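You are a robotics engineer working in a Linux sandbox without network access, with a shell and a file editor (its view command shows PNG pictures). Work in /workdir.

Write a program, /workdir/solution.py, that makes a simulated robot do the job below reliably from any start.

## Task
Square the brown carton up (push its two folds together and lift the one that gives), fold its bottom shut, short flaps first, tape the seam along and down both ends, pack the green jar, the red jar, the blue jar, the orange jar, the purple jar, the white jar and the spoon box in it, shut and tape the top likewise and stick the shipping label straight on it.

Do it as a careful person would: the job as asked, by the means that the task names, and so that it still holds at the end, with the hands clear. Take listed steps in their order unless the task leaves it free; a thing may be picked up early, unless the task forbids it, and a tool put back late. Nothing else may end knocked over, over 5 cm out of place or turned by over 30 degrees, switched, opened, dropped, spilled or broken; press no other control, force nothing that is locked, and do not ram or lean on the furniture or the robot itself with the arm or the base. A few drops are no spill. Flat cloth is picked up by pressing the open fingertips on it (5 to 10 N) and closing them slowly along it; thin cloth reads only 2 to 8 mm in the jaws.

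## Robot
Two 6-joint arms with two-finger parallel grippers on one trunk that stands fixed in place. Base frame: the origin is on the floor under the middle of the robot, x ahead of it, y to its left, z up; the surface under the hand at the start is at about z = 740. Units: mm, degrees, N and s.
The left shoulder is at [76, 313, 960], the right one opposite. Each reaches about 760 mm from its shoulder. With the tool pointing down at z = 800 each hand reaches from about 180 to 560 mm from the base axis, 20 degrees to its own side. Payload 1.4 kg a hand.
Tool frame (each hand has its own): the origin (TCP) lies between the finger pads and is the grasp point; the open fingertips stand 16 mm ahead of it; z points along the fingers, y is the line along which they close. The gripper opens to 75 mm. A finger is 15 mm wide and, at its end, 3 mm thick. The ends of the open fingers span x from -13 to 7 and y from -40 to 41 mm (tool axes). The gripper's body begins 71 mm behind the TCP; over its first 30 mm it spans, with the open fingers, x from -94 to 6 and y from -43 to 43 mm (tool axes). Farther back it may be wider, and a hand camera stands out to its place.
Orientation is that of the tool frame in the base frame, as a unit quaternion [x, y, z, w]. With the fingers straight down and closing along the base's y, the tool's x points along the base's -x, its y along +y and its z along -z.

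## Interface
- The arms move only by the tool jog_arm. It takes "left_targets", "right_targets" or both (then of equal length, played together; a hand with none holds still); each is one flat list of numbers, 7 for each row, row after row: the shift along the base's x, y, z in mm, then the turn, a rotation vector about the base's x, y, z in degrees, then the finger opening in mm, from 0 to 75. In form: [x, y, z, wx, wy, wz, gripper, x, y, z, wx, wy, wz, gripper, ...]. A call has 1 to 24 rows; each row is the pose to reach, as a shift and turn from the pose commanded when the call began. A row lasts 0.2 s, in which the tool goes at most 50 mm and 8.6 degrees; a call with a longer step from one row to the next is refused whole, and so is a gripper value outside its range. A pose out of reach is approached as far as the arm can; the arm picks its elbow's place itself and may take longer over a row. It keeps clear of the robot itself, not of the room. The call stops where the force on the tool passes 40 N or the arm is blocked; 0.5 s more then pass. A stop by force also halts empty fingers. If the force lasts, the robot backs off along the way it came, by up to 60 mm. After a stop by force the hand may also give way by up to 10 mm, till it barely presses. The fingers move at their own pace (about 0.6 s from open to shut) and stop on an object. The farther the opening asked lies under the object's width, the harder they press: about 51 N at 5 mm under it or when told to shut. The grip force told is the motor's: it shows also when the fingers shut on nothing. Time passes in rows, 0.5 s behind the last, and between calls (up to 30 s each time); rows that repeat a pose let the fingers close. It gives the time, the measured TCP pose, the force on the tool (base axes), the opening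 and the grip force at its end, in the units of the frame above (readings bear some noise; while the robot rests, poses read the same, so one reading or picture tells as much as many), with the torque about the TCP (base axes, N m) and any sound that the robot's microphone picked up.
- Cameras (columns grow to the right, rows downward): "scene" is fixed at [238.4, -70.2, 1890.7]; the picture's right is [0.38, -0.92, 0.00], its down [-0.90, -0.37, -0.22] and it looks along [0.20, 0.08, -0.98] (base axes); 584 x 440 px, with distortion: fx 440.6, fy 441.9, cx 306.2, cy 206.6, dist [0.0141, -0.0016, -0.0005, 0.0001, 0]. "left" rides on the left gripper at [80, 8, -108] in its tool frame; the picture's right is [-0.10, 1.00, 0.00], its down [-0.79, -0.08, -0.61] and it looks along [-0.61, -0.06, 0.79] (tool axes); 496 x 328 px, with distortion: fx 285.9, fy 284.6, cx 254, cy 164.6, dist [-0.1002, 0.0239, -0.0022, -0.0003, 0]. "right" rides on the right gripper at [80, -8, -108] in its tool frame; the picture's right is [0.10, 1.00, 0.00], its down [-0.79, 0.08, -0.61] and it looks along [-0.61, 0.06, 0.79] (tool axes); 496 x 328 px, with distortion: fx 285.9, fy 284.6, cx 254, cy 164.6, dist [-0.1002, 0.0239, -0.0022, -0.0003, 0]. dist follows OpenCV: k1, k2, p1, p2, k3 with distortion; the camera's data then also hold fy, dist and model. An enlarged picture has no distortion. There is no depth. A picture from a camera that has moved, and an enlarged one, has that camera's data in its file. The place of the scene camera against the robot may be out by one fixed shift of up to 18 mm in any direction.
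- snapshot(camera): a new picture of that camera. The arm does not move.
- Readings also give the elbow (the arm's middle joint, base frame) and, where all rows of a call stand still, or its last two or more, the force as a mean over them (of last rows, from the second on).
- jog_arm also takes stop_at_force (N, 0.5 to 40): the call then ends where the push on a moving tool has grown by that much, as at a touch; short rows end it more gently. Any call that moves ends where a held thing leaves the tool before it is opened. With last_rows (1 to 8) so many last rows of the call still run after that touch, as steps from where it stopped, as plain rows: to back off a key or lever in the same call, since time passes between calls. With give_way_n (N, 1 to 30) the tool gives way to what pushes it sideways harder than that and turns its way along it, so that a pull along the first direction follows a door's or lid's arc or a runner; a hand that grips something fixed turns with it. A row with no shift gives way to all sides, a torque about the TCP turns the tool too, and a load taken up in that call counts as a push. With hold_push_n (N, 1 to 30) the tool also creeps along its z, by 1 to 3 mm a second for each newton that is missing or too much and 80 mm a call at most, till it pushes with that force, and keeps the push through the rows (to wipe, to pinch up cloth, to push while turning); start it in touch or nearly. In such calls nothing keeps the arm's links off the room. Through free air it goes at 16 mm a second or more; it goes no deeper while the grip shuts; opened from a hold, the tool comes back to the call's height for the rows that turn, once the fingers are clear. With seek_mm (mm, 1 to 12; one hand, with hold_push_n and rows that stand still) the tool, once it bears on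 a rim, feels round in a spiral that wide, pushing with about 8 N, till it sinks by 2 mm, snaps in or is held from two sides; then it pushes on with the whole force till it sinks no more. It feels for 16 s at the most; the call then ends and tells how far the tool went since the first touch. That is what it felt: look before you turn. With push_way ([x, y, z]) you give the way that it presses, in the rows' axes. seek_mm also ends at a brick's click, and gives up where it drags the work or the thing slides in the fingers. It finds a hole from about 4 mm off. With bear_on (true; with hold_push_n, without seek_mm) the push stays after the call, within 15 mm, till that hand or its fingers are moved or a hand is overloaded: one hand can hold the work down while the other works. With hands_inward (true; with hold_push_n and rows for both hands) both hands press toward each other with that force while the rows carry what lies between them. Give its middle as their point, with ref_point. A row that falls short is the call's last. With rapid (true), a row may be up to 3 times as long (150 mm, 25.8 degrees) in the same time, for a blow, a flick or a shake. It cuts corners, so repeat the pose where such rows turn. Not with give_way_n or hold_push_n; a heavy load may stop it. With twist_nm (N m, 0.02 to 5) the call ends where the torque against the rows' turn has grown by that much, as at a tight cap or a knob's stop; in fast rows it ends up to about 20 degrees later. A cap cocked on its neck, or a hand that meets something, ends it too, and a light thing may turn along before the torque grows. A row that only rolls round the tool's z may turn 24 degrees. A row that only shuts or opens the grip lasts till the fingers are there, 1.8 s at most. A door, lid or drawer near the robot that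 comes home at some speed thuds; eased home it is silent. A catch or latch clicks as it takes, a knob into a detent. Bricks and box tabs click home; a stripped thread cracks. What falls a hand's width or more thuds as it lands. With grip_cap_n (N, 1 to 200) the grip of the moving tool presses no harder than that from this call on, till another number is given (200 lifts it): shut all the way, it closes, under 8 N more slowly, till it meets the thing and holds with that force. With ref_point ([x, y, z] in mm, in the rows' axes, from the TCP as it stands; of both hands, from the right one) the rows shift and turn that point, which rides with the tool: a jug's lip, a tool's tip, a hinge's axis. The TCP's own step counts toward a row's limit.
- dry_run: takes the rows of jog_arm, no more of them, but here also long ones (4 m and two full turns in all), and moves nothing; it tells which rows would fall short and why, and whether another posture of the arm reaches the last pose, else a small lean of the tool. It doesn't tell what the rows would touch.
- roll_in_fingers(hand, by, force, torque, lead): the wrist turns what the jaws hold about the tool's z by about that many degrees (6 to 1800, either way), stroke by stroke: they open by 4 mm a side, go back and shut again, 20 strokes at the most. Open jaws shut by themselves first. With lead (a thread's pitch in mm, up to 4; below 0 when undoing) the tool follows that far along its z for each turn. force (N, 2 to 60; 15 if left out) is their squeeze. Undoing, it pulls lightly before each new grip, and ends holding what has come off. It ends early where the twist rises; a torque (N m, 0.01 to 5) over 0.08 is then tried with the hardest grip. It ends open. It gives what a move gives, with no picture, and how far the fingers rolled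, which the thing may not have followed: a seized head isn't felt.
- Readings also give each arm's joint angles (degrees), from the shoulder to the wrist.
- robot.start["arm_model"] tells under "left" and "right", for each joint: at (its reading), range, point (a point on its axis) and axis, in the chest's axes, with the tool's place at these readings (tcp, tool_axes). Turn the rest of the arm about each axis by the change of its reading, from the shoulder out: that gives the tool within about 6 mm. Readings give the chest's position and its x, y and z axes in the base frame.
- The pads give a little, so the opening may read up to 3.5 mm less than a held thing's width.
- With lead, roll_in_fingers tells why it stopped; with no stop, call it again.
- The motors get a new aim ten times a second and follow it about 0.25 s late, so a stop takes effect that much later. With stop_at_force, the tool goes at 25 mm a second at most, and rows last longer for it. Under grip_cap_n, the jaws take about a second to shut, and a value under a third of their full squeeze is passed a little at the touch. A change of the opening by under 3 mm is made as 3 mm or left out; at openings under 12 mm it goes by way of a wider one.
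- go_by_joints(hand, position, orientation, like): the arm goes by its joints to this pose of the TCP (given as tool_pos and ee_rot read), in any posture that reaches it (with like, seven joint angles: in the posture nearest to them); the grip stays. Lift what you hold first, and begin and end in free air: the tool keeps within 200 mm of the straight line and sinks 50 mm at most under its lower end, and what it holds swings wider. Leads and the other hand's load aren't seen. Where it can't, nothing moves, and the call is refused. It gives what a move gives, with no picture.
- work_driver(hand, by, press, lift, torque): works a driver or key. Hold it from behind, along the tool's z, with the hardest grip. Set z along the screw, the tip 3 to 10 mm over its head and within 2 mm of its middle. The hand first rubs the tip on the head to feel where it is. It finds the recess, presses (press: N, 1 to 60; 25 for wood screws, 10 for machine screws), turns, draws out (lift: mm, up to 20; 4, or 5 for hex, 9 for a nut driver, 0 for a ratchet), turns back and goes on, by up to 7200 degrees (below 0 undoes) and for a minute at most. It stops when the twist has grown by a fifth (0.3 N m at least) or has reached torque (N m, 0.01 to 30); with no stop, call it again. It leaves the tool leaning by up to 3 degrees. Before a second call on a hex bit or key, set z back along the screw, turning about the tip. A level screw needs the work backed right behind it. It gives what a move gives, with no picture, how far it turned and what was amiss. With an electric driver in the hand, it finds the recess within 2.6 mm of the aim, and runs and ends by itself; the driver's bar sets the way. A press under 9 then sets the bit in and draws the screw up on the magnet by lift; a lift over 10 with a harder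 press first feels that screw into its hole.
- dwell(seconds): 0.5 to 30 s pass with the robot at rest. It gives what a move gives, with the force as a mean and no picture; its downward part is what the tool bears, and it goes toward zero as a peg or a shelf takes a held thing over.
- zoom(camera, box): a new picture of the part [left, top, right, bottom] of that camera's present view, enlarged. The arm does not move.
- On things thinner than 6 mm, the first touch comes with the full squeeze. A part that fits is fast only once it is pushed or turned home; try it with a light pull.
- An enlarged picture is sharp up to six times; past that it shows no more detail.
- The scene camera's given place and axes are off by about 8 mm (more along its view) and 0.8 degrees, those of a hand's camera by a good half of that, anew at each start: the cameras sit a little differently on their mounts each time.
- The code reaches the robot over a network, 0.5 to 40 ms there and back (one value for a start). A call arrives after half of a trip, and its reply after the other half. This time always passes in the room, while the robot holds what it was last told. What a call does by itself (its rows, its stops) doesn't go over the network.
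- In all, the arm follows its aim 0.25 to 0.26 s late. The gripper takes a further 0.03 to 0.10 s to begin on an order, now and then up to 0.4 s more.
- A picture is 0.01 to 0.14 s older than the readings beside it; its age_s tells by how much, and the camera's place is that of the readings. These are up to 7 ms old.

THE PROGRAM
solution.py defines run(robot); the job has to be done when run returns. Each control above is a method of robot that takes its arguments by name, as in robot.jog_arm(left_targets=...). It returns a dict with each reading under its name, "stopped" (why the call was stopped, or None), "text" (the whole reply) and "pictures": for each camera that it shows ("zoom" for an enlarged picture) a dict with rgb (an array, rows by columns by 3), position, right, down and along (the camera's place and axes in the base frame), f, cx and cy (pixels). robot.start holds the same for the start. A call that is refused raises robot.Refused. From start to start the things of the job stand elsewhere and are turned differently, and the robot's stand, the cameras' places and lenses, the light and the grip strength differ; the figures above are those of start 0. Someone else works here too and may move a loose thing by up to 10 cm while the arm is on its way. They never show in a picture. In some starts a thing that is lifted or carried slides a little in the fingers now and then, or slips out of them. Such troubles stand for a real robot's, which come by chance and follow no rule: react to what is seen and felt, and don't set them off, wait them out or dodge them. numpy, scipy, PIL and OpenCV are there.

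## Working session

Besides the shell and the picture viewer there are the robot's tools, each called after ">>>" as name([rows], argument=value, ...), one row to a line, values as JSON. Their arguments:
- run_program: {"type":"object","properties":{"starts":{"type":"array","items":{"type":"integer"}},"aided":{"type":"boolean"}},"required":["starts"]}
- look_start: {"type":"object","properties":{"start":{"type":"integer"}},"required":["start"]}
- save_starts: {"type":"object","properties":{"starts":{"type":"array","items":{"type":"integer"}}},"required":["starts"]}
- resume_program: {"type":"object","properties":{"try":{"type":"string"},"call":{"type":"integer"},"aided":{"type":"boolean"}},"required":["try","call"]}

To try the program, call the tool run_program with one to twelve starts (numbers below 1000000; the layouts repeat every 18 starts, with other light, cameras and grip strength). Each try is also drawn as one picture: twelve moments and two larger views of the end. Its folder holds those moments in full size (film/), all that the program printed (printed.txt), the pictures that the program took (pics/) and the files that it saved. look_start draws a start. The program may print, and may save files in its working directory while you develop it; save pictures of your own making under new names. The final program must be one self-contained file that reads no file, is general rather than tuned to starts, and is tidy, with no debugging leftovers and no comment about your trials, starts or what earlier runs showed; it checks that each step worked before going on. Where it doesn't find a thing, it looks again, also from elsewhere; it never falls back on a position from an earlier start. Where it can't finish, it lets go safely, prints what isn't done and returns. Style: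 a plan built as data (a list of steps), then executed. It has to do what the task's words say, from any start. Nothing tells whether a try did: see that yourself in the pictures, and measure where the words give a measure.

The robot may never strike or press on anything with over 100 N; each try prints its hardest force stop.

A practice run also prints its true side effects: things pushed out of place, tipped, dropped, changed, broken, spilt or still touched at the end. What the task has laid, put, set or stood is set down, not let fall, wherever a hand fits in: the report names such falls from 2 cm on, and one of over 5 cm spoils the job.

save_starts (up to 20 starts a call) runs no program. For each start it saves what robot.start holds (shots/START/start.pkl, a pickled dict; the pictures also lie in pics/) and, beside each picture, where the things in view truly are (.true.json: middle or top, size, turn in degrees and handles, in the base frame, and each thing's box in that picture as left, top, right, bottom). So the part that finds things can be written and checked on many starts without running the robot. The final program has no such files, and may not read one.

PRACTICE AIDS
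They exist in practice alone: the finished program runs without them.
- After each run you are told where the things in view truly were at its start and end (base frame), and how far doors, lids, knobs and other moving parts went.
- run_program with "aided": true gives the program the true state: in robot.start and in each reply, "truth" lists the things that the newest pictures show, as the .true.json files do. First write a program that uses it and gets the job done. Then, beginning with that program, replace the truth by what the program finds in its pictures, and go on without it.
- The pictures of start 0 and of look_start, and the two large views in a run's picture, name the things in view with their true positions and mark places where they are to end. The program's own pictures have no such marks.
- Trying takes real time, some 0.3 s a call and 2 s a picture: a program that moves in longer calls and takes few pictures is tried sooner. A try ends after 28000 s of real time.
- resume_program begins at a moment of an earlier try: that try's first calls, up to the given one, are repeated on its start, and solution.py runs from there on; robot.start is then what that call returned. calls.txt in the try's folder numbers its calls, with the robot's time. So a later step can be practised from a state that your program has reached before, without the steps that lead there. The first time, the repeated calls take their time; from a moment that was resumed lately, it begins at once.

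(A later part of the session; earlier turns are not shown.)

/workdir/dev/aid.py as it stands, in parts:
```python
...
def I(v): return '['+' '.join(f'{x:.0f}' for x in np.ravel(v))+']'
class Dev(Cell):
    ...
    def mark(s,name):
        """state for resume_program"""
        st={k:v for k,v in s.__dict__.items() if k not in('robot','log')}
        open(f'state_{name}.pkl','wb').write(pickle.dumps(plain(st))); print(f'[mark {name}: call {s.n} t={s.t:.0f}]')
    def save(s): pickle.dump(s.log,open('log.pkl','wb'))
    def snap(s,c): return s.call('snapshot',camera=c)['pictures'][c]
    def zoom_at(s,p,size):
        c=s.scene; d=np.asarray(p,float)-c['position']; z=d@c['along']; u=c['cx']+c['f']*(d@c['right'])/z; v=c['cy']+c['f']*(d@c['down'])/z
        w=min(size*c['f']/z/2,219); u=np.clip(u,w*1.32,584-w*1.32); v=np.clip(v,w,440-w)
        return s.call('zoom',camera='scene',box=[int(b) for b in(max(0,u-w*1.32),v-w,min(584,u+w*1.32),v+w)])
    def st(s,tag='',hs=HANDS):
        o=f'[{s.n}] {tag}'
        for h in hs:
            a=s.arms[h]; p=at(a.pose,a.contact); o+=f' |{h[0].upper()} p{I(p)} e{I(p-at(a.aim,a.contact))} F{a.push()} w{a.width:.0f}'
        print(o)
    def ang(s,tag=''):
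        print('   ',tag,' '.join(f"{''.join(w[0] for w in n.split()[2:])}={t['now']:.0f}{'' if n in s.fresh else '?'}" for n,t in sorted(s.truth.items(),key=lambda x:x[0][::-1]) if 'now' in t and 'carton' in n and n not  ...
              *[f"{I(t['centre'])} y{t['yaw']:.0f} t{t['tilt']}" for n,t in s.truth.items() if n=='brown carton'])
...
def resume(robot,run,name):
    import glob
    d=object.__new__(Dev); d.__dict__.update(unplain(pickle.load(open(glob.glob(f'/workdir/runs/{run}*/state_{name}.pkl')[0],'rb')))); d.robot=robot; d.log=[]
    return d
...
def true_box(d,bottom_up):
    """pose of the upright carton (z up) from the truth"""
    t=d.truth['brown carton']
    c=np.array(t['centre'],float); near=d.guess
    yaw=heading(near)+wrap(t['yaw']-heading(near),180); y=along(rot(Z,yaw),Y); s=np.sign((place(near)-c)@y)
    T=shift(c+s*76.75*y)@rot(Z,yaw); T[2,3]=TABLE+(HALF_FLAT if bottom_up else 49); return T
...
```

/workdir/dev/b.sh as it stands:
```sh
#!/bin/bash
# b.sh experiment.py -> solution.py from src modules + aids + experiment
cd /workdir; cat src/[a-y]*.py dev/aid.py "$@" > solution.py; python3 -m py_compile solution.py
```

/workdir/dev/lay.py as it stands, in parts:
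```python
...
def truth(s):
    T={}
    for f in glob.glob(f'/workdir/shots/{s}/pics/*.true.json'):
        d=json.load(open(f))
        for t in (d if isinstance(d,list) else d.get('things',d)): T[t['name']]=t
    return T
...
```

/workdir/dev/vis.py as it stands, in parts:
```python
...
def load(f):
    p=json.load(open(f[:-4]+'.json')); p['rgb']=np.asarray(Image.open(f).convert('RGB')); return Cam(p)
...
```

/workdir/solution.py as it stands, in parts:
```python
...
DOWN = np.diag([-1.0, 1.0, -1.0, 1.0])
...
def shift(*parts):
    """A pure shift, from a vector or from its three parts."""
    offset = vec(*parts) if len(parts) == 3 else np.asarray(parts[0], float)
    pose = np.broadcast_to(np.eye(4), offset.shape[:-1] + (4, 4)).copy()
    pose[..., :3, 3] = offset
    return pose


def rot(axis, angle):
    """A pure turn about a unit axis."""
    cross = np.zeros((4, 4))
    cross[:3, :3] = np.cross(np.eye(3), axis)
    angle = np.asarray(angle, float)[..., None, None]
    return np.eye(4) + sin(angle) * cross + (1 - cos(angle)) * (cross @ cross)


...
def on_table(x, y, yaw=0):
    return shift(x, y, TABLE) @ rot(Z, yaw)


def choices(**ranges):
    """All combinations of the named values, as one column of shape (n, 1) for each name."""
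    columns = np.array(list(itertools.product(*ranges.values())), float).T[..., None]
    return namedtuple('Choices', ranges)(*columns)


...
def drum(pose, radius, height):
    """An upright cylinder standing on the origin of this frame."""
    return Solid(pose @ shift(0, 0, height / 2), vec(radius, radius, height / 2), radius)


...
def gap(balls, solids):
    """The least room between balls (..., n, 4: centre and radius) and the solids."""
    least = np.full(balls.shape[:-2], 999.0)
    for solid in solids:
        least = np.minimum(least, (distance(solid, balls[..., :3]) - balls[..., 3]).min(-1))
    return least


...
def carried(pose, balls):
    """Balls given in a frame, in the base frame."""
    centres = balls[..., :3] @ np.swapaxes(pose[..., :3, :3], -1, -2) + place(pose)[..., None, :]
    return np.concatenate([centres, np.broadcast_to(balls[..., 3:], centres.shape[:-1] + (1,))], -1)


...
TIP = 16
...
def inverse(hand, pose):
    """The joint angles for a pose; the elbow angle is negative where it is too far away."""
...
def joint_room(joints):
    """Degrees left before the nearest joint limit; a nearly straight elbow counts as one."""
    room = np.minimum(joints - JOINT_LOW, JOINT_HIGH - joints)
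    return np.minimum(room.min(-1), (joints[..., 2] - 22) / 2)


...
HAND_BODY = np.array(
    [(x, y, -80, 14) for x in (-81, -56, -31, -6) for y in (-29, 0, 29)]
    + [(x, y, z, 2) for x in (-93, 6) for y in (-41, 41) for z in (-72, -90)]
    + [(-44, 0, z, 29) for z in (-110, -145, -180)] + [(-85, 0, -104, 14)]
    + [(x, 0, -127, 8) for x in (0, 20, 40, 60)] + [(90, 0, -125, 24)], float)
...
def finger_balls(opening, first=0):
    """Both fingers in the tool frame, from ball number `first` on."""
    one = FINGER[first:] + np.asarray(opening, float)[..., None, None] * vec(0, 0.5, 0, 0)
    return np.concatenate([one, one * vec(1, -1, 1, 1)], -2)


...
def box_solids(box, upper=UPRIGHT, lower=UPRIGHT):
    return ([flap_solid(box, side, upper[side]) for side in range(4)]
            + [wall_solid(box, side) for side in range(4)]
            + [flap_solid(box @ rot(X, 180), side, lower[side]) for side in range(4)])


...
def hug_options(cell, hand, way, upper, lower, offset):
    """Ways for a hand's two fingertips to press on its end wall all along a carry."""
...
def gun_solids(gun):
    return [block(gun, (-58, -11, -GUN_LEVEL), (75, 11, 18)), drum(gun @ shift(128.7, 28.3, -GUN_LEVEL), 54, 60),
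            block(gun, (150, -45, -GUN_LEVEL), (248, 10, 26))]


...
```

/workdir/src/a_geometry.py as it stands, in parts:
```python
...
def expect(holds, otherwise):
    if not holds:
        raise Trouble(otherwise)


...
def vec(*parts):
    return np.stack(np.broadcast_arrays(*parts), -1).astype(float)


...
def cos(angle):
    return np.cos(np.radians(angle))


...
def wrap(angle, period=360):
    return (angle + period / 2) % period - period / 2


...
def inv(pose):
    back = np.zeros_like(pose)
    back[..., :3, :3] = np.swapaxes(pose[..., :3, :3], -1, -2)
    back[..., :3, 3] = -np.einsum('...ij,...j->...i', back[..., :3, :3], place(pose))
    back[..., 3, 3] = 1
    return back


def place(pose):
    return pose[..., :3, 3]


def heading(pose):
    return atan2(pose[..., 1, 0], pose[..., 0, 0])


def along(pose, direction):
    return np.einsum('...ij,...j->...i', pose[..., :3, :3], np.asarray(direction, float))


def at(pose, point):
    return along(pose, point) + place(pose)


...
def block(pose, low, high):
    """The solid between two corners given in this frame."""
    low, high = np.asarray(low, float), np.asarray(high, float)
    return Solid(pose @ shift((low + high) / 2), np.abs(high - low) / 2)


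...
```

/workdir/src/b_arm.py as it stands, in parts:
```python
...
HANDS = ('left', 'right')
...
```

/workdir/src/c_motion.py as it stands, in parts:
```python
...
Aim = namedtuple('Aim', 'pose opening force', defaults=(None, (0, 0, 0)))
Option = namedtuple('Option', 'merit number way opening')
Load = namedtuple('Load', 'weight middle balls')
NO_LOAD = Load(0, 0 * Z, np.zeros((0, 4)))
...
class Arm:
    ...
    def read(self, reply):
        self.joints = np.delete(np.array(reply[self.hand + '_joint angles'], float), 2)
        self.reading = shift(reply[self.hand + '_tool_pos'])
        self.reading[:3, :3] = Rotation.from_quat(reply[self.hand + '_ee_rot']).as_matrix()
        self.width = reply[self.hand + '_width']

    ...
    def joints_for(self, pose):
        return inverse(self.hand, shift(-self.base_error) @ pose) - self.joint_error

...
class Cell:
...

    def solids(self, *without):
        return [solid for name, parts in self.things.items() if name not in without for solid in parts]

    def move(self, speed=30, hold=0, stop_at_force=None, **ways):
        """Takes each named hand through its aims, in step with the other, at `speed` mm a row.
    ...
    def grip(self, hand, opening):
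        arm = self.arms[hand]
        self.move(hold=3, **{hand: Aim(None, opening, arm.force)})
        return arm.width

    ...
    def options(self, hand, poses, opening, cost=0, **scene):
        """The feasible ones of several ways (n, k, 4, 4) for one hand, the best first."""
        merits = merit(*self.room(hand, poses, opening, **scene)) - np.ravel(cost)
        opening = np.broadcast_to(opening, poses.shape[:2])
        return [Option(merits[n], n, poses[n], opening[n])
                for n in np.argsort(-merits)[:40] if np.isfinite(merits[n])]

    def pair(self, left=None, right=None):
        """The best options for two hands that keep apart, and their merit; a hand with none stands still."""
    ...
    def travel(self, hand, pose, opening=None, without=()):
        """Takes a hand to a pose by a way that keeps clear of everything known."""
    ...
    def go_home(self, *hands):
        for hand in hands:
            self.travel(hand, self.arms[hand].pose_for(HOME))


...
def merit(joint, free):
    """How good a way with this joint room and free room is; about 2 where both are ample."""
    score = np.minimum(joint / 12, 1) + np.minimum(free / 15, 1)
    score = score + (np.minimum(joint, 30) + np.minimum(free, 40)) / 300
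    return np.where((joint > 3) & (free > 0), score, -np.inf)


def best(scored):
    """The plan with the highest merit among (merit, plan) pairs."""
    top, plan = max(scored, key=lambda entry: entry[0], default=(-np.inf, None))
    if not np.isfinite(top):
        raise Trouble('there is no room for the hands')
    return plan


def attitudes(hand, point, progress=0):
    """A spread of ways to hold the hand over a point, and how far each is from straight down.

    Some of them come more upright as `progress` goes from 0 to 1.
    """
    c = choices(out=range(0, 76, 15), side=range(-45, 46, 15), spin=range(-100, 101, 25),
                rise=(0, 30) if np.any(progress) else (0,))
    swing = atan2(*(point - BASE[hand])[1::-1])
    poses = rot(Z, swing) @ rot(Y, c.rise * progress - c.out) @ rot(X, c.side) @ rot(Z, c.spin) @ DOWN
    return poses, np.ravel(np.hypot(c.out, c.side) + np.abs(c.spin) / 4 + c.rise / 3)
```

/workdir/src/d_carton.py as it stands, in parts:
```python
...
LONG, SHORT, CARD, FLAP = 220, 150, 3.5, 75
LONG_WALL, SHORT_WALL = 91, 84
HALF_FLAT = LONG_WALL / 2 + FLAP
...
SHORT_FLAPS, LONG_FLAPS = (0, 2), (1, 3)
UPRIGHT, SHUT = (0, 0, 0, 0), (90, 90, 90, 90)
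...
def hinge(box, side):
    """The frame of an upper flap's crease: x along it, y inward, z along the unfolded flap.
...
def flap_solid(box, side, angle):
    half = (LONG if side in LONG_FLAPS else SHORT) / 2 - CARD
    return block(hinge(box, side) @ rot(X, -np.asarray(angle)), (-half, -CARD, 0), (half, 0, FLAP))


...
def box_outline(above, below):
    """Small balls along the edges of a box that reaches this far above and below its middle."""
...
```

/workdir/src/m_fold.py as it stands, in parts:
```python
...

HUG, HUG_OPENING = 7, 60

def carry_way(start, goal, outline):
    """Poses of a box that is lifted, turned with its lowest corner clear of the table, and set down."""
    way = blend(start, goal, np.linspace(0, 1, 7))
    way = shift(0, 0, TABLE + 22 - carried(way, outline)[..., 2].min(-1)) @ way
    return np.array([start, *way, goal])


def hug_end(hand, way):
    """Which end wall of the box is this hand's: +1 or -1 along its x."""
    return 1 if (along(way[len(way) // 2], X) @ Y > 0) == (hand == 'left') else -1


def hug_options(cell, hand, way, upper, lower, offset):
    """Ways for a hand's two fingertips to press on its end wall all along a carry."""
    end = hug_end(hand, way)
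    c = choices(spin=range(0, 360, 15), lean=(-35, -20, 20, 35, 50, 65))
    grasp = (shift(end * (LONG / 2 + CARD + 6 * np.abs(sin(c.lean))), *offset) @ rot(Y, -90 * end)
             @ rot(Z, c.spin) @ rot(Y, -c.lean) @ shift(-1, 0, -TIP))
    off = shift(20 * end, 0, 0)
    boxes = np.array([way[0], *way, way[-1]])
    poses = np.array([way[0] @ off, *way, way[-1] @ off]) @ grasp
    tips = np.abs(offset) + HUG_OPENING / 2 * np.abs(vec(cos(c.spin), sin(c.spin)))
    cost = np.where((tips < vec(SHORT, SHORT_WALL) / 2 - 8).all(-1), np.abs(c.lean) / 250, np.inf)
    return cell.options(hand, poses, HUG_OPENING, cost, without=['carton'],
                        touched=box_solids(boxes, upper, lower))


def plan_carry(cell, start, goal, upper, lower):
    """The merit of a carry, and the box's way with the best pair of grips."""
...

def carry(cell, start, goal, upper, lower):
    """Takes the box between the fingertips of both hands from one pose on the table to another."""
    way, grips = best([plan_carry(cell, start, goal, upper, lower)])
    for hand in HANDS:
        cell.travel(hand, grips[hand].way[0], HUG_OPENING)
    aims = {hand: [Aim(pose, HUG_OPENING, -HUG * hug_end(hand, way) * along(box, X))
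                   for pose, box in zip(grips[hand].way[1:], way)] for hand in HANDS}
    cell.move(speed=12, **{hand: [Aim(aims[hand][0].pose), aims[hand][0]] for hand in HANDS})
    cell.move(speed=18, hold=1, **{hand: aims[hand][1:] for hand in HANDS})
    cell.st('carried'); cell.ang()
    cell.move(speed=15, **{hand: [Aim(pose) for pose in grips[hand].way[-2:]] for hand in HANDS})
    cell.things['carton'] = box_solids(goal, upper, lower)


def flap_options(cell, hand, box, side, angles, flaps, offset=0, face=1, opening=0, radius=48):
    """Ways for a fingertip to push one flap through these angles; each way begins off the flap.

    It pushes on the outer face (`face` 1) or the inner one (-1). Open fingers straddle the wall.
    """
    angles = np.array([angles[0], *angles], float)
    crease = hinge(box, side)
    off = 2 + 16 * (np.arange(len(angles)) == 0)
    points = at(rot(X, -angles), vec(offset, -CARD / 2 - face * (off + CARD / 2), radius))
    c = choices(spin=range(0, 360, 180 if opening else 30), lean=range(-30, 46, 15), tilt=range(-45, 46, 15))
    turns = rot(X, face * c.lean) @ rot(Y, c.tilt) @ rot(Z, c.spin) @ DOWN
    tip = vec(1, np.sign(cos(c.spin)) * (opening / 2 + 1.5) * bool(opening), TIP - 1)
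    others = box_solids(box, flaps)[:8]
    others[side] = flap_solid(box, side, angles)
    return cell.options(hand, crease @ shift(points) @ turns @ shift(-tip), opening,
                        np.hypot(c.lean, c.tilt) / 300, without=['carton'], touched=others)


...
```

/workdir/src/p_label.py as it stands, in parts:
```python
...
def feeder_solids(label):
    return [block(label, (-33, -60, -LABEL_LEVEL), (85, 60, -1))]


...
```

View /workdir/pics/m.png

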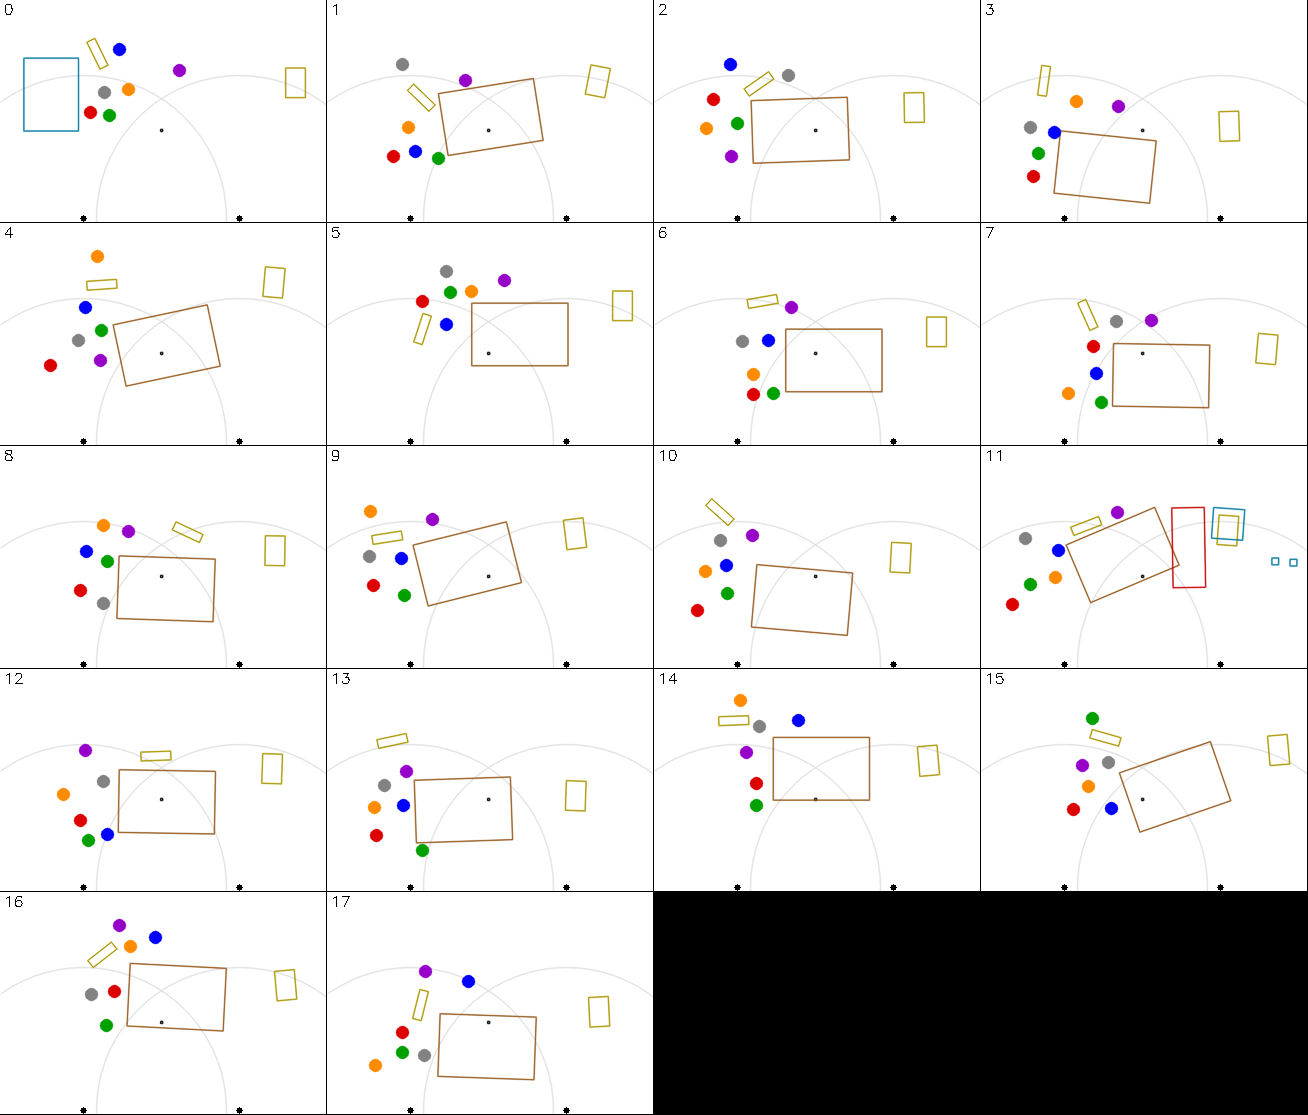

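```bash
cd /workdir; cat > dev/pat.py <<'EOF'
import sys; sys.path.insert(0,'/workdir')
from solution import *
depth,spread,seed=map(float,sys.argv[1:4]); rng=np.random.default_rng(int(seed))
box=on_table(385,20,90)@shift(0,0,49); walls=box_solids(box,(spread,)*4)[:8]; floor=box@shift(0,0,-42)
c=choices(spin=range(0,360,15),lean=(-15,0,15)); c2=choices(spin=(0,180),lean=(-15,0,15))
def grasps(c,h,d): return (rot(Z,c.spin)@shift(0,0,h-d+8)@rot(Y,-c.lean)@DOWN@shift(0,0,8-TIP))[:,0]
G=grasps(c,56,depth); G2=grasps(c2,32,16)
def hb(o): return np.concatenate([finger_balls(o),HAND_BODY])
B,B2=hb(53),hb(39)
def score(p,yaw,show=False):
    placed=[]; out=[]
    for i in range(7):
        T=floor@shift(*p[i],0)@rot(Z,yaw*(i==6)); P=T@(G if i<6 else G2); ok=joint_room(inverse('left',P))>7
        if not ok.any(): out.append(-20); continue
        g=gap(carried(P[ok],B if i<6 else B2),walls+placed); k=g.argmax()
        own=np.array([[0,0,20,24.]]) if i<6 else np.array([[x,y,20,0.] for x in np.linspace(-57.5,57.5,12) for y in(-17,17)])
        o=gap(carried(T,own),walls[4:]+placed); out.append(min(g[k]+2,o))
        if show: cc=c if i<6 else c2; print('  ',p[i].round(),'hand',g[k].round(1),'own',o.round(1),cc.spin[ok][k],cc.lean[ok][k])
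        placed.append(drum(T,24,56))
    out=np.array(out); return -np.log(np.exp(-out).sum())
res=[]
for yaw,p0 in((90,[(75,40),(75,-15),(30,15),(30,-40),(-20,40),(-20,-15),(-65,0)]),(90,[(75,-40),(75,15),(30,-15),(30,40),(-20,-40),(-20,15),(-65,0)]),(0,[(75,40),(75,-40),(40,0),(10,45),(-45,45),(10,-45),(-45,-10)]),(0,[(75,-40),(75,40),(40,0),(10,-45),(-45,-45),(10,45),(-45,10)]),(0,[(70,45),(70,-45),(0,45),(0,-45),(-60,45),(-60,-45),(-30,0)]),(90,[(-65,40),(-65,-15),(-25,15),(-25,-40),(20,40),(20,-15),(65,0)])):
    p=np.array(p0,float); s=score(p,yaw)
    for it in range(1500):
        q=p+rng.normal(0,1,(7,2))*(rng.random((7,1))<.35)*rng.choice([1,3,8]); t=score(q,yaw)
        if t>s-.15*rng.exponential()*(1-it/1400): p,s=q,t
    res.append((s,yaw,p))
res.sort(key=lambda r:-r[0]); print(depth,spread,[round(r[0],1) for r in res],res[0][1]); score(res[0][2],res[0][1],True)
EOF
dev/b.sh dev/x8.py; export OMP_NUM_THREADS=1; time (python3 dev/pat.py 16 0 0 > /tmp/a & python3 dev/pat.py 16 -40 0 > /tmp/b; wait; python3 dev/pat.py 24 -40 0 >/tmp/c & python3 dev/pat.py 16 -20 0 >/tmp/d; wait); cat /tmp/a /tmp/b /tmp/c /tmp/d
```

```text
16.0 0.0 [np.float64(2.1), np.float64(1.6), np.float64(-0.3), np.float64(-0.7), np.float64(-0.8), np.float64(-0.8)] 0
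   [78. 44.] hand 4.6 own 6.9 [225.] [-15.]
   [ 80. -45.] hand 4.0 own 6.2 [135.] [-15.]
   [47. -1.] hand 4.7 own 6.6 [180.] [0.]
   [ 3. 43.] hand 7.8 own 7.5 [285.] [0.]
   [-80.  45.] hand 3.7 own 5.9 [315.] [-15.]
   [  7. -46.] hand 3.0 own 5.3 [135.] [-15.]
   [-36.  -2.] hand 0.2 own 3.3 [180.] [15.]
16.0 -40.0 [np.float64(2.2), np.float64(1.2), np.float64(0.8), np.float64(-0.7), np.float64(-3.8), np.float64(-4.7)] 0
   [78. 38.] hand 5.9 own 8.2 [225.] [-15.]
   [ 80. -43.] hand 4.0 own 6.2 [135.] [-15.]
   [40. -4.] hand 9.3 own 7.9 [180.] [0.]
   [ 4. 42.] hand 9.1 own 9.0 [270.] [15.]
   [-80.  46.] hand 3.2 own 5.4 [315.] [-15.]
   [ -5. -47.] hand 3.1 own 3.7 [120.] [-15.]
   [-39.  -4.] hand 0.8 own 2.6 [180.] [15.]
24.0 -40.0 [np.float64(1.5), np.float64(0.5), np.float64(-0.3), np.float64(-1.4), np.float64(-4.7), np.float64(-4.7)] 0
   [71. 42.] hand 7.1 own 9.3 [225.] [-15.]
   [ 77. -43.] hand 4.5 own 7.6 [135.] [-15.]
   [36. -4.] hand 7.4 own 8.6 [180.] [-15.]
   [ 3. 44.] hand 5.1 own 7.0 [270.] [15.]
   [-80.  47.] hand 1.6 own 3.8 [315.] [-15.]
   [-11. -48.] hand 3.6 own 2.8 [120.] [-15.]
   [-45.  -5.] hand 0.3 own 2.1 [180.] [15.]
16.0 -20.0 [np.float64(2.9), np.float64(1.9), np.float64(1.8), np.float64(1.6), np.float64(0.7), np.float64(-1.0)] 0
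   [77. 43.] hand 6.2 own 8.5 [225.] [-15.]
   [ 78. -42.] hand 5.3 own 7.6 [135.] [-15.]
   [42. -2.] hand 6.6 own 6.6 [180.] [-15.]
   [ 2. 43.] hand 7.7 own 8.5 [270.] [15.]
   [-81.  45.] hand 3.1 own 5.4 [315.] [-15.]
   [ -2. -46.] hand 4.0 own 4.9 [120.] [0.]
   [-37.  -2.] hand 1.2 own 3.2 [180.] [15.]
real	5m4.541s
user	10m1.472s
sys	0m0.248s
```

```bash
cd /workdir
python3 - <<'EOF'
import re
p='/workdir/src/m_fold.py'; s=open(p).read()
i=s.index('def flap_options')
s=s[:i]+'''def flap_options(cell, hand, side, angles, flaps, offset=0, face=1, opening=0, radius=48):
    """Ways for a fingertip to push one flap through these angles; each way begins off the flap.

    It pushes on the outer face (`face` 1) or the inner one (-1). Open fingers straddle the wall.
    """
    angles = np.array([angles[0], *angles], float)
    c = choices(spin=range(0, 360, 180 if opening else 30), lean=range(-30, 46, 15), tilt=range(-45, 46, 15))
    overhang = (FLAP - radius) * np.tan(np.radians(np.clip(-face * angles - c.lean + 12, 0, 60)))
    off = 2 + overhang + 16 * (np.arange(len(angles)) == 0)
    points = at(rot(X, -angles), vec(offset, -CARD / 2 - face * (off + CARD / 2), radius))
    turns = rot(X, face * c.lean) @ rot(Y, c.tilt) @ rot(Z, c.spin) @ DOWN
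    tip = vec(1, np.sign(cos(c.spin)) * (opening / 2 + 1.5) * bool(opening), TIP - 1)
    others = box_solids(cell.box, flaps)[:8]
    others[side] = flap_solid(cell.box, side, angles)
    cost = np.hypot(c.lean, c.tilt).ravel() / 300 + overhang.max(-1) / 60
    return cell.options(hand, hinge(cell.box, side) @ shift(points) @ turns @ shift(-tip), opening, cost,
                        without=['carton'], touched=others)


def plan_flaps(cell, sides, angles, flaps, **how):
    """Ways for both hands to push two opposite flaps at once, in line with each other."""
    plans = []
    for offset in (0, -35, 35):
        score, ways = cell.pair(*(flap_options(cell, hand, sides[hand], angles, flaps,
                                               offset if sides[hand] < 2 else -offset, **how) for hand in HANDS))
        plans.append((score - abs(offset) / 150, ways))
    return best(plans)


def sides_by_hand(box, sides):
    """Which of two opposite flaps each hand takes."""
    left_first = place(hinge(box, sides[0]))[1] > place(hinge(box, sides[1]))[1]
    return dict(zip(HANDS, sides if left_first else sides[::-1]))


def flap_aims(cell, side, option, angles, force, face=1):
    """The aims that take a flap through these angles; it resists more the farther it is bent."""
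    angles = np.array(angles, float)
    pushes = face * force * np.clip(np.abs(angles - angles[0]) / 35, 0, 1)
    normals = along(hinge(cell.box, side) @ rot(X, -angles), Y)
    return [Aim(pose, None, push * normal) for pose, push, normal in zip(option.way[1:], pushes, normals)]


def push_flaps(cell, pair, angles, force, face=1, **how):
    """Both hands push two opposite flaps through these angles, and let them spring back."""
    sides = sides_by_hand(cell.box, pair)
    ways = plan_flaps(cell, sides, angles, cell.upper, face=face, **how)
    for hand in HANDS:
        cell.travel(hand, ways[hand].way[0], ways[hand].opening[0])
    cell.move(speed=12, hold=6, **{hand: flap_aims(cell, sides[hand], ways[hand], angles, force, face)
                                   for hand in HANDS})
    cell.st('pushed'); cell.ang()
    rest = 0.57 * angles[-1]
    back = [k + 1 for k, angle in enumerate(angles) if face * (angle - rest) > -15][::-1]
    cell.move(speed=14, **{hand: [*map(Aim, ways[hand].way[back]), Aim(shift(0, 0, 60) @ ways[hand].way[back[-1]])]
                           for hand in HANDS})
    cell.set_box(upper=[rest if side in pair else angle for side, angle in enumerate(cell.upper)])
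'''
s=s.replace('''def carry(cell, start, goal, upper, lower):
    """Takes the box between the fingertips of both hands from one pose on the table to another."""
    way, grips = best([plan_carry(cell, start, goal, upper, lower)])''','''def carry(cell, goal):
    """Takes the box between the fingertips of both hands to another pose on the table."""
    way, grips = best([plan_carry(cell, cell.box, goal, cell.upper, cell.lower)])''').replace("    cell.things['carton'] = box_solids(goal, upper, lower)\n","    cell.set_box(goal)\n")
open(p,'w').write(s)
p='/workdir/src/c_motion.py'; s=open(p).read()
s=s[:s.index('\n\ndef attitudes')]+'\n'
s=s.replace('''    def solids(self, *without):''','''    def set_box(self, pose=None, upper=None, lower=None):
        self.box = self.box if pose is None else pose
        self.upper, self.lower = upper or self.upper, lower or self.lower
        self.things['carton'] = box_solids(self.box, self.upper, self.lower)

    def solids(self, *without):''')
open(p,'w').write(s)
EOF
cat > src/o_pack.py <<'EOF'
# ---------------------------------------------------------------------------------------------
# Packing. An item's frame lies in the middle of its foot.
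# ---------------------------------------------------------------------------------------------

SPOON_BOX = 'spoon box'
ITEMS = ('green jar', 'red jar', 'blue jar', 'orange jar', 'purple jar', 'white jar', SPOON_BOX)
JAR_RADIUS, JAR_HEIGHT, SPOON_SIZE = 24, 56, vec(115, 34, 32)
FLOOR = -SHORT_WALL / 2
# Where each item is lowered into the box and where it is slid to, x toward the left hand.
PATTERN = (((55, 10), (84.5, 27)), ((55, -22), (84.5, -27)), ((10, 10), (36, 27)), ((8, -22), (36, -27)),
           ((-28, 15), (-12.5, 27)), ((-30, -25), (-12.5, -27)), ((-67, 0), (-67, 0)))


def item_solids(name, pose):
    if name == SPOON_BOX:
        return [block(pose, SPOON_SIZE * vec(-0.5, -0.5, 0), SPOON_SIZE * vec(0.5, 0.5, 1))]
    return [drum(pose, JAR_RADIUS, JAR_HEIGHT)]


def item_balls(name):
    if name == SPOON_BOX:
        return vec(np.linspace(-42, 42, 5), 0, 17, 17)
    return vec(0, 0, vec(24, 36), 24)


def item_width(name):
    return SPOON_SIZE[1] if name == SPOON_BOX else 2 * JAR_RADIUS


def item_grasp(name, lean, offset=0, tilt=0):
    """The tool's pose on an item: the pads hold it 10 mm under its top."""
    height = SPOON_SIZE[2] if name == SPOON_BOX else JAR_HEIGHT
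    return (shift(-offset, 0, height - 10) @ rot(X, tilt) @ rot(Y, -np.asarray(lean)) @ DOWN
            @ shift(0, 0, 8 - TIP))


def item_spins(name):
    return range(0, 360, 180 if name == SPOON_BOX else 15)


def pick_options(cell, hand, name, hold):
    """Ways down onto an item, to hold it at this lean and offset. The jaws straighten a skew box."""
    loose = name == SPOON_BOX
    c = choices(spin=item_spins(name), opening=(75, item_width(name) + 14),
                skew=(0, -12, 12, -25, 25) if loose else (0,), tilt=(0, -12, 12, -24, 24) if loose else (0,))
    offset = shift(-hold[1], 0, 0)
    poses = (shift(0, 0, vec(70, 35, 0)) @ cell.items[name] @ rot(Z, c.spin) @ offset @ rot(Z, c.skew)
             @ item_grasp(name, hold[0], 0, c.tilt))
    poses = shift(0, 0, np.abs(c.tilt) / 8) @ poses
    cost = (75 - c.opening) / 60 * (1 + np.abs(c.skew)) + (np.abs(c.skew) + np.abs(c.tilt)) / 30
    return cell.options(hand, poses, c.opening, cost, without=[name])


def pack_options(cell, name, hold):
    """Ways to lower an item into the box and slide it to its place."""
    c = choices(spin=item_spins(name), tilt=(0, -8, 8) if name == SPOON_BOX else (0,))
    floor = cell.box @ rot(Z, 90 * sides_by_hand(cell.box, SHORT_FLAPS)['left']) @ shift(0, 0, FLOOR)
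    start, end = PATTERN[ITEMS.index(name)]
    stops = np.array([(*start, 185), (*start, 90), (*start, 45), (*start, 0), (*end, 0), (*end, 50), (*end, 140)])
    poses = floor @ shift(stops) @ rot(Z, 90 + c.spin) @ item_grasp(name, *hold, c.tilt)
    arm = cell.arms['left']
    joint = joint_room(arm.joints_for(poses)).min(-1)
    balls = carried(poses, np.concatenate([finger_balls(item_width(name) + 3), HAND_BODY]))
    free = gap(balls, cell.solids('table', name)).min(-1)
    merits = merit(joint, 3 * (free + 7)) + free / 20 - np.abs(c.tilt).ravel() / 100
    return [Option(merits[n], free[n], poses[n], 0) for n in np.argsort(-merits)[:5] if np.isfinite(merits[n])]


def holds(name):
    """Leans and offsets at which an item can be held."""
    if name == SPOON_BOX:
        return [(lean, offset) for lean in (-25, -15, 0, 15) for offset in (0, 25, 42)]
    return [(lean, 0) for lean in (-12, 0, 12, 24)]


def take_item(cell, hand, name, option, grasp):
    arm = cell.arms[hand]
    cell.travel(hand, option.way[0], option.opening[0])
    cell.move(speed=15, hold=1, **{hand: Aim(option.way[-1])})
    width = cell.grip(hand, 0); cell.st('gripped')
    expect(abs(width - item_width(name)) < 6, f'the hand missed the {name}')
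    del cell.things[name]
    arm.load = Load(1, 0 * Z, carried(inv(grasp), item_balls(name)))
    cell.move(speed=15, **{hand: Aim(option.way[0])})


def pack(cell, name):
    arm = cell.arms['left']
    plans = []
    for hold in holds(name):
        puts = pack_options(cell, name, hold)
        picks = puts and pick_options(cell, 'left', name, hold)
        if picks:
            plans.append((puts[0].merit + picks[0].merit / 2, (hold, picks[0], puts[0])))
    hold, pick, put = best(plans)
    print(name, hold, 'pick', pick.merit.round(2), 'put', put.merit.round(2), put.number.round(1), put.way[0][:3, 0])
    take_item(cell, 'left', name, pick, item_grasp(name, *hold))
    cell.travel('left', put.way[0])
    cell.move(speed=15, hold=1, left=Aim(shift(0, 0, 4) @ put.way[3])); cell.st('down', ['left'])
    cell.move(speed=8, hold=1, left=[Aim(shift(0, 0, 2) @ put.way[4]), Aim(put.way[4])]); cell.st('slid', ['left'])
    arm.load = NO_LOAD
    cell.grip('left', item_width(name) + 5); cell.st('open', ['left'])
    cell.move(speed=15, left=Aim(put.way[-1]))
    cell.items[name] = put.way[4] @ inv(item_grasp(name, *hold))
    cell.things[name] = item_solids(name, cell.items[name])
EOF
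cat >> dev/aid.py <<'EOF'
def find_box(d):
    if 'FAKE' in globals(): return
    d.snap('scene'); t=d.truth['brown carton']; c=np.array(t['centre'],float); near=d.box
    if 'brown carton' not in d.fresh: print('box STALE'); return
    R=rot(Z,wrap(t['yaw']-heading(near),180))@near; y=along(R,Y); s=np.sign((place(near)-c)@y)
    R[:2,3]=(c+s*76.75*y)[:2]; print('   box off',I(place(R)-place(near)),round(wrap(heading(R)-heading(near)),1),t['tilt']); d.set_box(R)
def find_items(d,show=False):
    d.snap('scene'); d.items=getattr(d,'items',{})
    for n in ITEMS:
        t=d.truth[n]
        if n in d.items and (n not in d.fresh or 'FAKE' in globals()): continue
        d.items[n]=shift(*t['centre'][:2],t['foot_top_z'][0])@rot(Z,t['yaw']); d.things[n]=item_solids(n,d.items[n])
        p=at(inv(d.box),t['centre'])
        if show and abs(p[0])<110 and abs(p[1])<75: print('  ',n,I(p),t['tilt'],t['foot_top_z'],end='')
    if show: print()
EOF
cat > dev/x9.py <<'EOF'
def run(robot):
    d=resume(robot,'035','taped')
    try:
        d.box=true_box(d,1); d.upper=SHUT; d.lower=UPRIGHT; d.set_box(); find_items(d)
        d.things['feeder']=feeder_solids(shift(483,-465,815))
        carry(d,on_table(385,-40,90)@shift(0,0,HALF_FLAT)); find_box(d)
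        carry(d,on_table(385,-40,90)@shift(0,0,78.5)@rot(X,-90)); find_box(d)
        carry(d,on_table(385,-10,90)@shift(0,0,49)@rot(X,-180)); d.set_box(d.box@rot(X,180),d.lower,d.upper); find_box(d); d.ang()
        d.mark('flipped')
        push_flaps(d,SHORT_FLAPS,(0,-15,-30,-50,-75,-95),4,face=-1,radius=55); d.go_home(*HANDS); find_box(d); d.ang(); d.zoom_at(place(d.box),400)
        d.mark('spread')
    finally: d.save()
EOF
dev/b.sh dev/x9.py && time python3 dev/fake.py 6 2>&1 | tail -20
```

```text
[212] carried |L p[378 67 869] e[-6 -8 8] F[-0.  0.  0.] w60 |R p[380 -146 870] e[-5 14 9] F[ 0. -0.  0.] w60
     lw=90 rw=90 bbf=90 lbf=91 rbf=91 fbf=90 [323 -128 861] y-44 t90
[218] carried |L p[361 69 857] e[-9 -9 7] F[-0.  0.  0.] w60 |R p[360 -150 855] e[-10 9 5] F[0. 0. 0.] w60
     lw=90 rw=90 bbf=90 lbf=91 rbf=91 fbf=90 [323 -128 861] y-44 t90
Traceback (most recent call last):
  File "/workdir/dev/fake.py", line 27, in <module>
    S.run(Fake(int(sys.argv[1]) if len(sys.argv)>1 else 6))
    ~~~~~^^^^^^^^^^^^^^^^^^^^^^^^^^^^^^^^^^^^^^^^^^^^^^^^^^
  File "/workdir/solution.py", line 1196, in run
    carry(d,on_table(385,-10,90)@shift(0,0,49)@rot(X,-180)); d.set_box(d.box@rot(X,180),d.lower,d.upper); find_box(d); d.ang()
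    ~~~~~^^^^^^^^^^^^^^^^^^^^^^^^^^^^^^^^^^^^^^^^^^^^^^^^^^
  File "/workdir/solution.py", line 802, in carry
    way, grips = best([plan_carry(cell, cell.box, goal, cell.upper, cell.lower)])
                 ~~~~^^^^^^^^^^^^^^^^^^^^^^^^^^^^^^^^^^^^^^^^^^^^^^^^^^^^^^^^^^^^
  File "/workdir/solution.py", line 591, in best
    raise Trouble('there is no room for the hands')
solution.Trouble: there is no room for the hands
real	0m13.393s
user	0m12.554s
sys	0m0.917s
```

```bash
cd /workdir; cat > dev/t20.py <<'EOF'
import sys,pickle,time; sys.path.insert(0,'/workdir')
from solution import *
class R: start=pickle.load(open('/workdir/shots/6/start.pkl','rb'))
d=resume(R,'035','taped'); d.box=true_box(d,1); d.upper=SHUT; d.lower=UPRIGHT; d.set_box()
full=dict(d.things)
for free in(0,1):
  d.things={k:v for k,v in full.items() if not free or k in('table','robot')}
  for x,y,yaw in((385,-40,90),(385,-10,90),(430,-40,90),(385,-80,90)):
    for s in(1,-1):
        o=[]
        for k,(z0,z1) in enumerate(((HALF_FLAT,78.5),(78.5,49))):
            a=on_table(x,y,yaw)@shift(0,0,z0)@rot(X,s*90*k); b=on_table(x,y,yaw)@shift(0,0,z1)@rot(X,s*90*(k+1))
            m,(way,g)=plan_carry(d,a,b,SHUT,UPRIGHT); o.append(round(m,2))
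            if k: o.append([[round(float(q.merit),1) for q in hug_options(d,h,way,SHUT,UPRIGHT,off)[:1]] for off in((0,0),(0,-16),(0,-25),(s*32,-16)) for h in HANDS])
        print(free,x,y,s,o)
print(full.keys())
EOF
time python3 dev/t20.py
```

```text
0 385 -40 1 [np.float64(2.71), -inf, [[], [], [], [], [], [], [0.2], []]]
0 385 -40 -1 [np.float64(1.46), -inf, [[1.4], [], [], [], [], [], [], []]]
0 385 -10 1 [np.float64(2.34), -inf, [[], [], [], [], [], [], [], []]]
0 385 -10 -1 [np.float64(2.08), -inf, [[0.5], [], [], [], [], [], [], []]]
0 430 -40 1 [np.float64(2.52), -inf, [[], [], [0.5], [], [], [], [1.7], []]]
0 430 -40 -1 [-inf, -inf, [[1.2], [], [], [], [], [], [], []]]
0 385 -80 1 [np.float64(2.94), -inf, [[1.5], [], [], [], [], [], [], []]]
0 385 -80 -1 [-inf, -inf, [[1.4], [], [0.7], [], [], [], [1.3], []]]
1 385 -40 1 [np.float64(4.1), np.float64(3.19), [[1.6], [1.4], [], [2.0], [], [], [1.5], [2.0]]]
1 385 -40 -1 [np.float64(4.06), np.float64(2.43), [[1.6], [0.8], [], [], [], [], [], []]]
1 385 -10 1 [np.float64(4.1), np.float64(3.43), [[1.7], [1.6], [], [1.3], [], [], [1.7], [2.0]]]
1 385 -10 -1 [np.float64(3.88), np.float64(2.59), [[1.4], [1.2], [], [], [], [], [], []]]
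1 430 -40 1 [np.float64(4.08), np.float64(3.64), [[1.7], [1.9], [1.7], [2.0], [], [0.4], [2.0], [1.7]]]
1 430 -40 -1 [np.float64(3.62), np.float64(2.36), [[1.2], [1.1], [], [], [], [], [], []]]
1 385 -80 1 [np.float64(4.05), np.float64(3.35), [[1.5], [1.9], [], [2.0], [], [], [], [1.9]]]
1 385 -80 -1 [np.float64(3.64), np.float64(2.3), [[1.4], [0.9], [1.3], [], [], [], [1.3], []]]
dict_keys(['table', 'green jar', 'red jar', 'blue jar', 'orange jar', 'purple jar', 'white jar', 'spoon box', 'carton', 'robot', 'feeder', 'gun'])
real	0m3.405s
user	0m3.481s
sys	0m0.104s
```

```bash
cd /workdir; python3 - <<'EOF'
p='/workdir/src/m_fold.py'; s=open(p).read()
i=s.index('def hug_options'); j=s.index('def flap_options')
s=s[:i]+'''def hug_options(cell, hand, way, height):
    """Ways for the edge of a hand's shut fingertips to press on its end wall all along a carry."""
    end = hug_end(hand, way)
    c = choices(spin=range(0, 360, 10), tilt=(-56, -46, -32, 32, 46, 56))
    grasp = (shift(end * (LONG / 2 + CARD), 0, height) @ rot(Y, -90 * end) @ rot(Z, c.spin) @ rot(X, c.tilt)
             @ shift(-1, -3 * np.sign(c.tilt), -TIP))
    off = shift(18 * end, 0, 0)
    boxes = np.array([way[0], *way, way[-1]])
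    poses = np.array([way[0] @ off, *way, way[-1] @ off]) @ grasp
    return cell.options(hand, poses, 0, without=['carton'], touched=box_solids(boxes, cell.upper, cell.lower))


def plan_carry(cell, start, goal):
    """The merit of a carry, and the box's way with the best pair of grips."""
    above, below = (LONG_WALL / 2 + max(CARD, FLAP * cos(flaps[1])) for flaps in (cell.upper, cell.lower))
    way = carry_way(start, goal, box_outline(above, below))
    level = min(start[2, 2], goal[2, 2]) > 0.9
    height = 25 if level else (above - below) / 7
    score, grips = cell.pair(*(hug_options(cell, hand, way, height) for hand in HANDS))
    return score, (way, grips)


def carry(cell, goal, squeeze=HUG):
    """Takes the box between the fingertips of both hands to another pose on the table."""
    way, grips = best([plan_carry(cell, cell.box, goal)])
    print([(grips[h].merit.round(2), grips[h].way[0][:3, 2], grips[h].way[-1][:3, 2]) for h in HANDS])
    for hand in HANDS:
        cell.travel(hand, grips[hand].way[0], 0)
    aims = {hand: [Aim(pose, 0, -squeeze * hug_end(hand, way) * along(box, X))
                   for pose, box in zip(grips[hand].way[1:], way)] for hand in HANDS}
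    cell.move(speed=12, **{hand: [Aim(aims[hand][0].pose), aims[hand][0]] for hand in HANDS})
    for part in (slice(1, 5), slice(5, -1), slice(-1, None)):
        cell.move(speed=18, hold=1, **{hand: aims[hand][part] for hand in HANDS})
        cell.st('carried'); cell.snap('scene'); cell.ang()
    cell.move(speed=15, **{hand: [Aim(pose) for pose in grips[hand].way[-2:]] for hand in HANDS})
    cell.set_box(goal)


'''+s[j:]
s=s.replace('HUG, HUG_OPENING = 7, 60','HUG = 7')
open(p,'w').write(s)
p='/workdir/dev/t20.py'; s=open(p).read()
s=s.replace(",a,b,SHUT,UPRIGHT)",",a,b)").replace("            if k: o.append([[round(float(q.merit),1) for q in hug_options(d,h,way,SHUT,UPRIGHT,off)[:1]] for off in((0,0),(0,-16),(0,-25),(s*32,-16)) for h in HANDS])\n","").replace("round(m,2)","round(float(m),2)")
open(p,'w').write(s)
EOF
dev/b.sh dev/x9.py; python3 dev/t20.py; python3 dev/fake.py 6 2>&1 | tail -12 | cut -c1-200
```

```text
0 385 -40 1 [3.74, -inf]
0 385 -40 -1 [-inf, -inf]
0 385 -10 1 [3.79, -inf]
0 385 -10 -1 [-inf, -inf]
0 430 -40 1 [4.13, -inf]
0 430 -40 -1 [2.56, -inf]
0 385 -80 1 [3.64, -inf]
0 385 -80 -1 [-inf, -inf]
1 385 -40 1 [4.38, 4.14]
1 385 -40 -1 [4.16, 3.86]
1 385 -10 1 [4.38, 4.03]
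1 385 -10 -1 [4.28, 3.92]
1 430 -40 1 [4.38, 3.78]
1 430 -40 -1 [3.22, -inf]
1 385 -80 1 [4.33, 4.22]
1 385 -80 -1 [3.62, 3.62]
dict_keys(['table', 'green jar', 'red jar', 'blue jar', 'orange jar', 'purple jar', 'white jar', 'spoon box', 'carton', 'robot', 'feeder', 'gun'])
  File "/workdir/dev/fake.py", line 27, in <module>
    S.run(Fake(int(sys.argv[1]) if len(sys.argv)>1 else 6))
    ~~~~~^^^^^^^^^^^^^^^^^^^^^^^^^^^^^^^^^^^^^^^^^^^^^^^^^^
  File "/workdir/solution.py", line 1192, in run
    carry(d,on_table(385,-40,90)@shift(0,0,78.5)@rot(X,-90)); find_box(d)
    ~~~~~^^^^^^^^^^^^^^^^^^^^^^^^^^^^^^^^^^^^^^^^^^^^^^^^^^^
  File "/workdir/solution.py", line 797, in carry
    way, grips = best([plan_carry(cell, cell.box, goal)])
                 ~~~~^^^^^^^^^^^^^^^^^^^^^^^^^^^^^^^^^^^^
  File "/workdir/solution.py", line 591, in best
    raise Trouble('there is no room for the hands')
solution.Trouble: there is no room for the hands
```

```bash
cd /workdir; cat > dev/t20.py <<'EOF'
import sys,pickle,time; sys.path.insert(0,'/workdir')
from solution import *
class R: start=pickle.load(open('/workdir/shots/6/start.pkl','rb'))
d=resume(R,'035','taped'); d.box=true_box(d,1); d.upper=SHUT; d.lower=UPRIGHT; d.set_box()
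full=dict(d.things)
for drop in('none','gun','jar'):
  d.things={k:v for k,v in full.items() if drop not in k}
  if drop=='none': d.things['gun']=gun_solids(d.gun0)
  for x,y in((385,-10),(385,-50),(430,-50),(385,-90)):
    for s in(1,-1):
      for deg in(90,55):
        a=on_table(x,y,90)@shift(0,0,78.5)@rot(X,s*90); b=on_table(x,y,90)@shift(0,0,49)@rot(X,s*(90+deg))
        way=carry_way(a,b,box_outline(49,120)); way[-1]=b
        O=[hug_options(d,h,way,-10) for h in HANDS]
        print(drop,x,y,s,deg,[(round(float(o[0].merit),1),I(100*o[0].way[0][:3,2]),I(100*o[0].way[-1][:3,2])) if o else None for o in O]) if all(O) else None
EOF
time python3 dev/t20.py
```

```text
none 385 -10 1 55 [(2.1, '[53 -56 -64]', '[-21 -56 -80]'), (2.2, '[46 69 -55]', '[-19 69 -69]')]
none 385 -10 -1 55 [(2.1, '[-28 -56 -78]', '[48 -56 -68]'), (2.2, '[-25 69 -68]', '[41 69 -59]')]
none 385 -50 1 55 [(2.1, '[53 -56 -64]', '[-21 -56 -80]'), (2.1, '[53 56 -64]', '[-21 56 -80]')]
none 385 -50 -1 55 [(2.2, '[-28 -56 -78]', '[48 -56 -68]'), (2.2, '[-12 69 -71]', '[51 69 -51]')]
none 430 -50 1 55 [(2.2, '[46 -69 -55]', '[-19 -69 -69]'), (2.2, '[55 69 -46]', '[-6 69 -72]')]
none 430 -50 -1 55 [(2.2, '[-25 -69 -68]', '[41 -69 -59]'), (2.2, '[0 56 -83]', '[68 56 -48]')]
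none 385 -90 1 55 [(2.2, '[36 -69 -62]', '[-30 -69 -65]'), (2.1, '[64 56 -53]', '[-7 56 -83]')]
none 385 -90 -1 55 [(2.2, '[-36 -69 -62]', '[30 -69 -65]'), (2.1, '[-14 56 -82]', '[59 56 -59]')]
gun 385 -10 1 55 [(2.1, '[53 -56 -64]', '[-21 -56 -80]'), (2.2, '[34 85 -41]', '[-14 85 -51]')]
gun 385 -10 -1 55 [(2.1, '[-28 -56 -78]', '[48 -56 -68]'), (2.2, '[-18 85 -50]', '[30 85 -43]')]
gun 385 -50 1 55 [(2.1, '[53 -56 -64]', '[-21 -56 -80]'), (2.2, '[34 85 -41]', '[-14 85 -51]')]
gun 385 -50 -1 55 [(2.2, '[-28 -56 -78]', '[48 -56 -68]'), (2.2, '[-18 85 -50]', '[30 85 -43]')]
gun 430 -50 1 55 [(2.2, '[46 -69 -55]', '[-19 -69 -69]'), (2.2, '[55 69 -46]', '[-6 69 -72]')]
gun 430 -50 -1 55 [(2.2, '[-25 -69 -68]', '[41 -69 -59]'), (2.2, '[-12 69 -71]', '[51 69 -51]')]
gun 385 -90 1 90 [(1.1, '[64 -56 -53]', '[-53 -56 -64]'), (2.0, '[62 69 -36]', '[-36 69 -62]')]
gun 385 -90 1 55 [(2.2, '[36 -69 -62]', '[-30 -69 -65]'), (2.2, '[46 69 -55]', '[-19 69 -69]')]
gun 385 -90 -1 55 [(2.2, '[-36 -69 -62]', '[30 -69 -65]'), (2.2, '[-12 69 -71]', '[51 69 -51]')]
jar 385 -10 1 55 [(2.2, '[34 -85 -41]', '[-14 -85 -51]'), (2.1, '[55 69 -46]', '[-6 69 -72]')]
jar 385 -10 -1 90 [(2.0, '[-41 -56 -72]', '[72 -56 -41]'), (1.9, '[-41 56 -72]', '[72 56 -41]')]
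jar 385 -10 -1 55 [(2.2, '[-18 -85 -50]', '[30 -85 -43]'), (2.2, '[-25 69 -68]', '[41 69 -59]')]
jar 385 -50 1 55 [(2.2, '[34 -85 -41]', '[-14 -85 -51]'), (2.1, '[53 56 -64]', '[-21 56 -80]')]
jar 385 -50 -1 90 [(2.1, '[-41 -56 -72]', '[72 -56 -41]'), (1.6, '[-41 56 -72]', '[72 56 -41]')]
jar 385 -50 -1 55 [(2.2, '[-18 -85 -50]', '[30 -85 -43]'), (2.1, '[-25 69 -68]', '[41 69 -59]')]
jar 430 -50 1 90 [(2.1, '[62 -69 -36]', '[-36 -69 -62]'), (0.7, '[68 69 -25]', '[-25 69 -68]')]
jar 430 -50 1 55 [(2.2, '[34 -85 -41]', '[-14 -85 -51]'), (2.2, '[55 69 -46]', '[-6 69 -72]')]
jar 430 -50 -1 55 [(2.2, '[-18 -85 -50]', '[30 -85 -43]'), (2.1, '[-14 56 -82]', '[59 56 -59]')]
jar 385 -90 1 55 [(2.2, '[34 -85 -41]', '[-14 -85 -51]'), (1.2, '[64 56 -53]', '[-7 56 -83]')]
jar 385 -90 -1 90 [(2.1, '[-46 -69 -55]', '[55 -69 -46]'), (0.4, '[-41 56 -72]', '[72 56 -41]')]
jar 385 -90 -1 55 [(2.2, '[-18 -85 -50]', '[30 -85 -43]'), (1.2, '[-14 56 -82]', '[59 56 -59]')]
real	0m3.184s
user	0m3.178s
sys	0m0.200s
```

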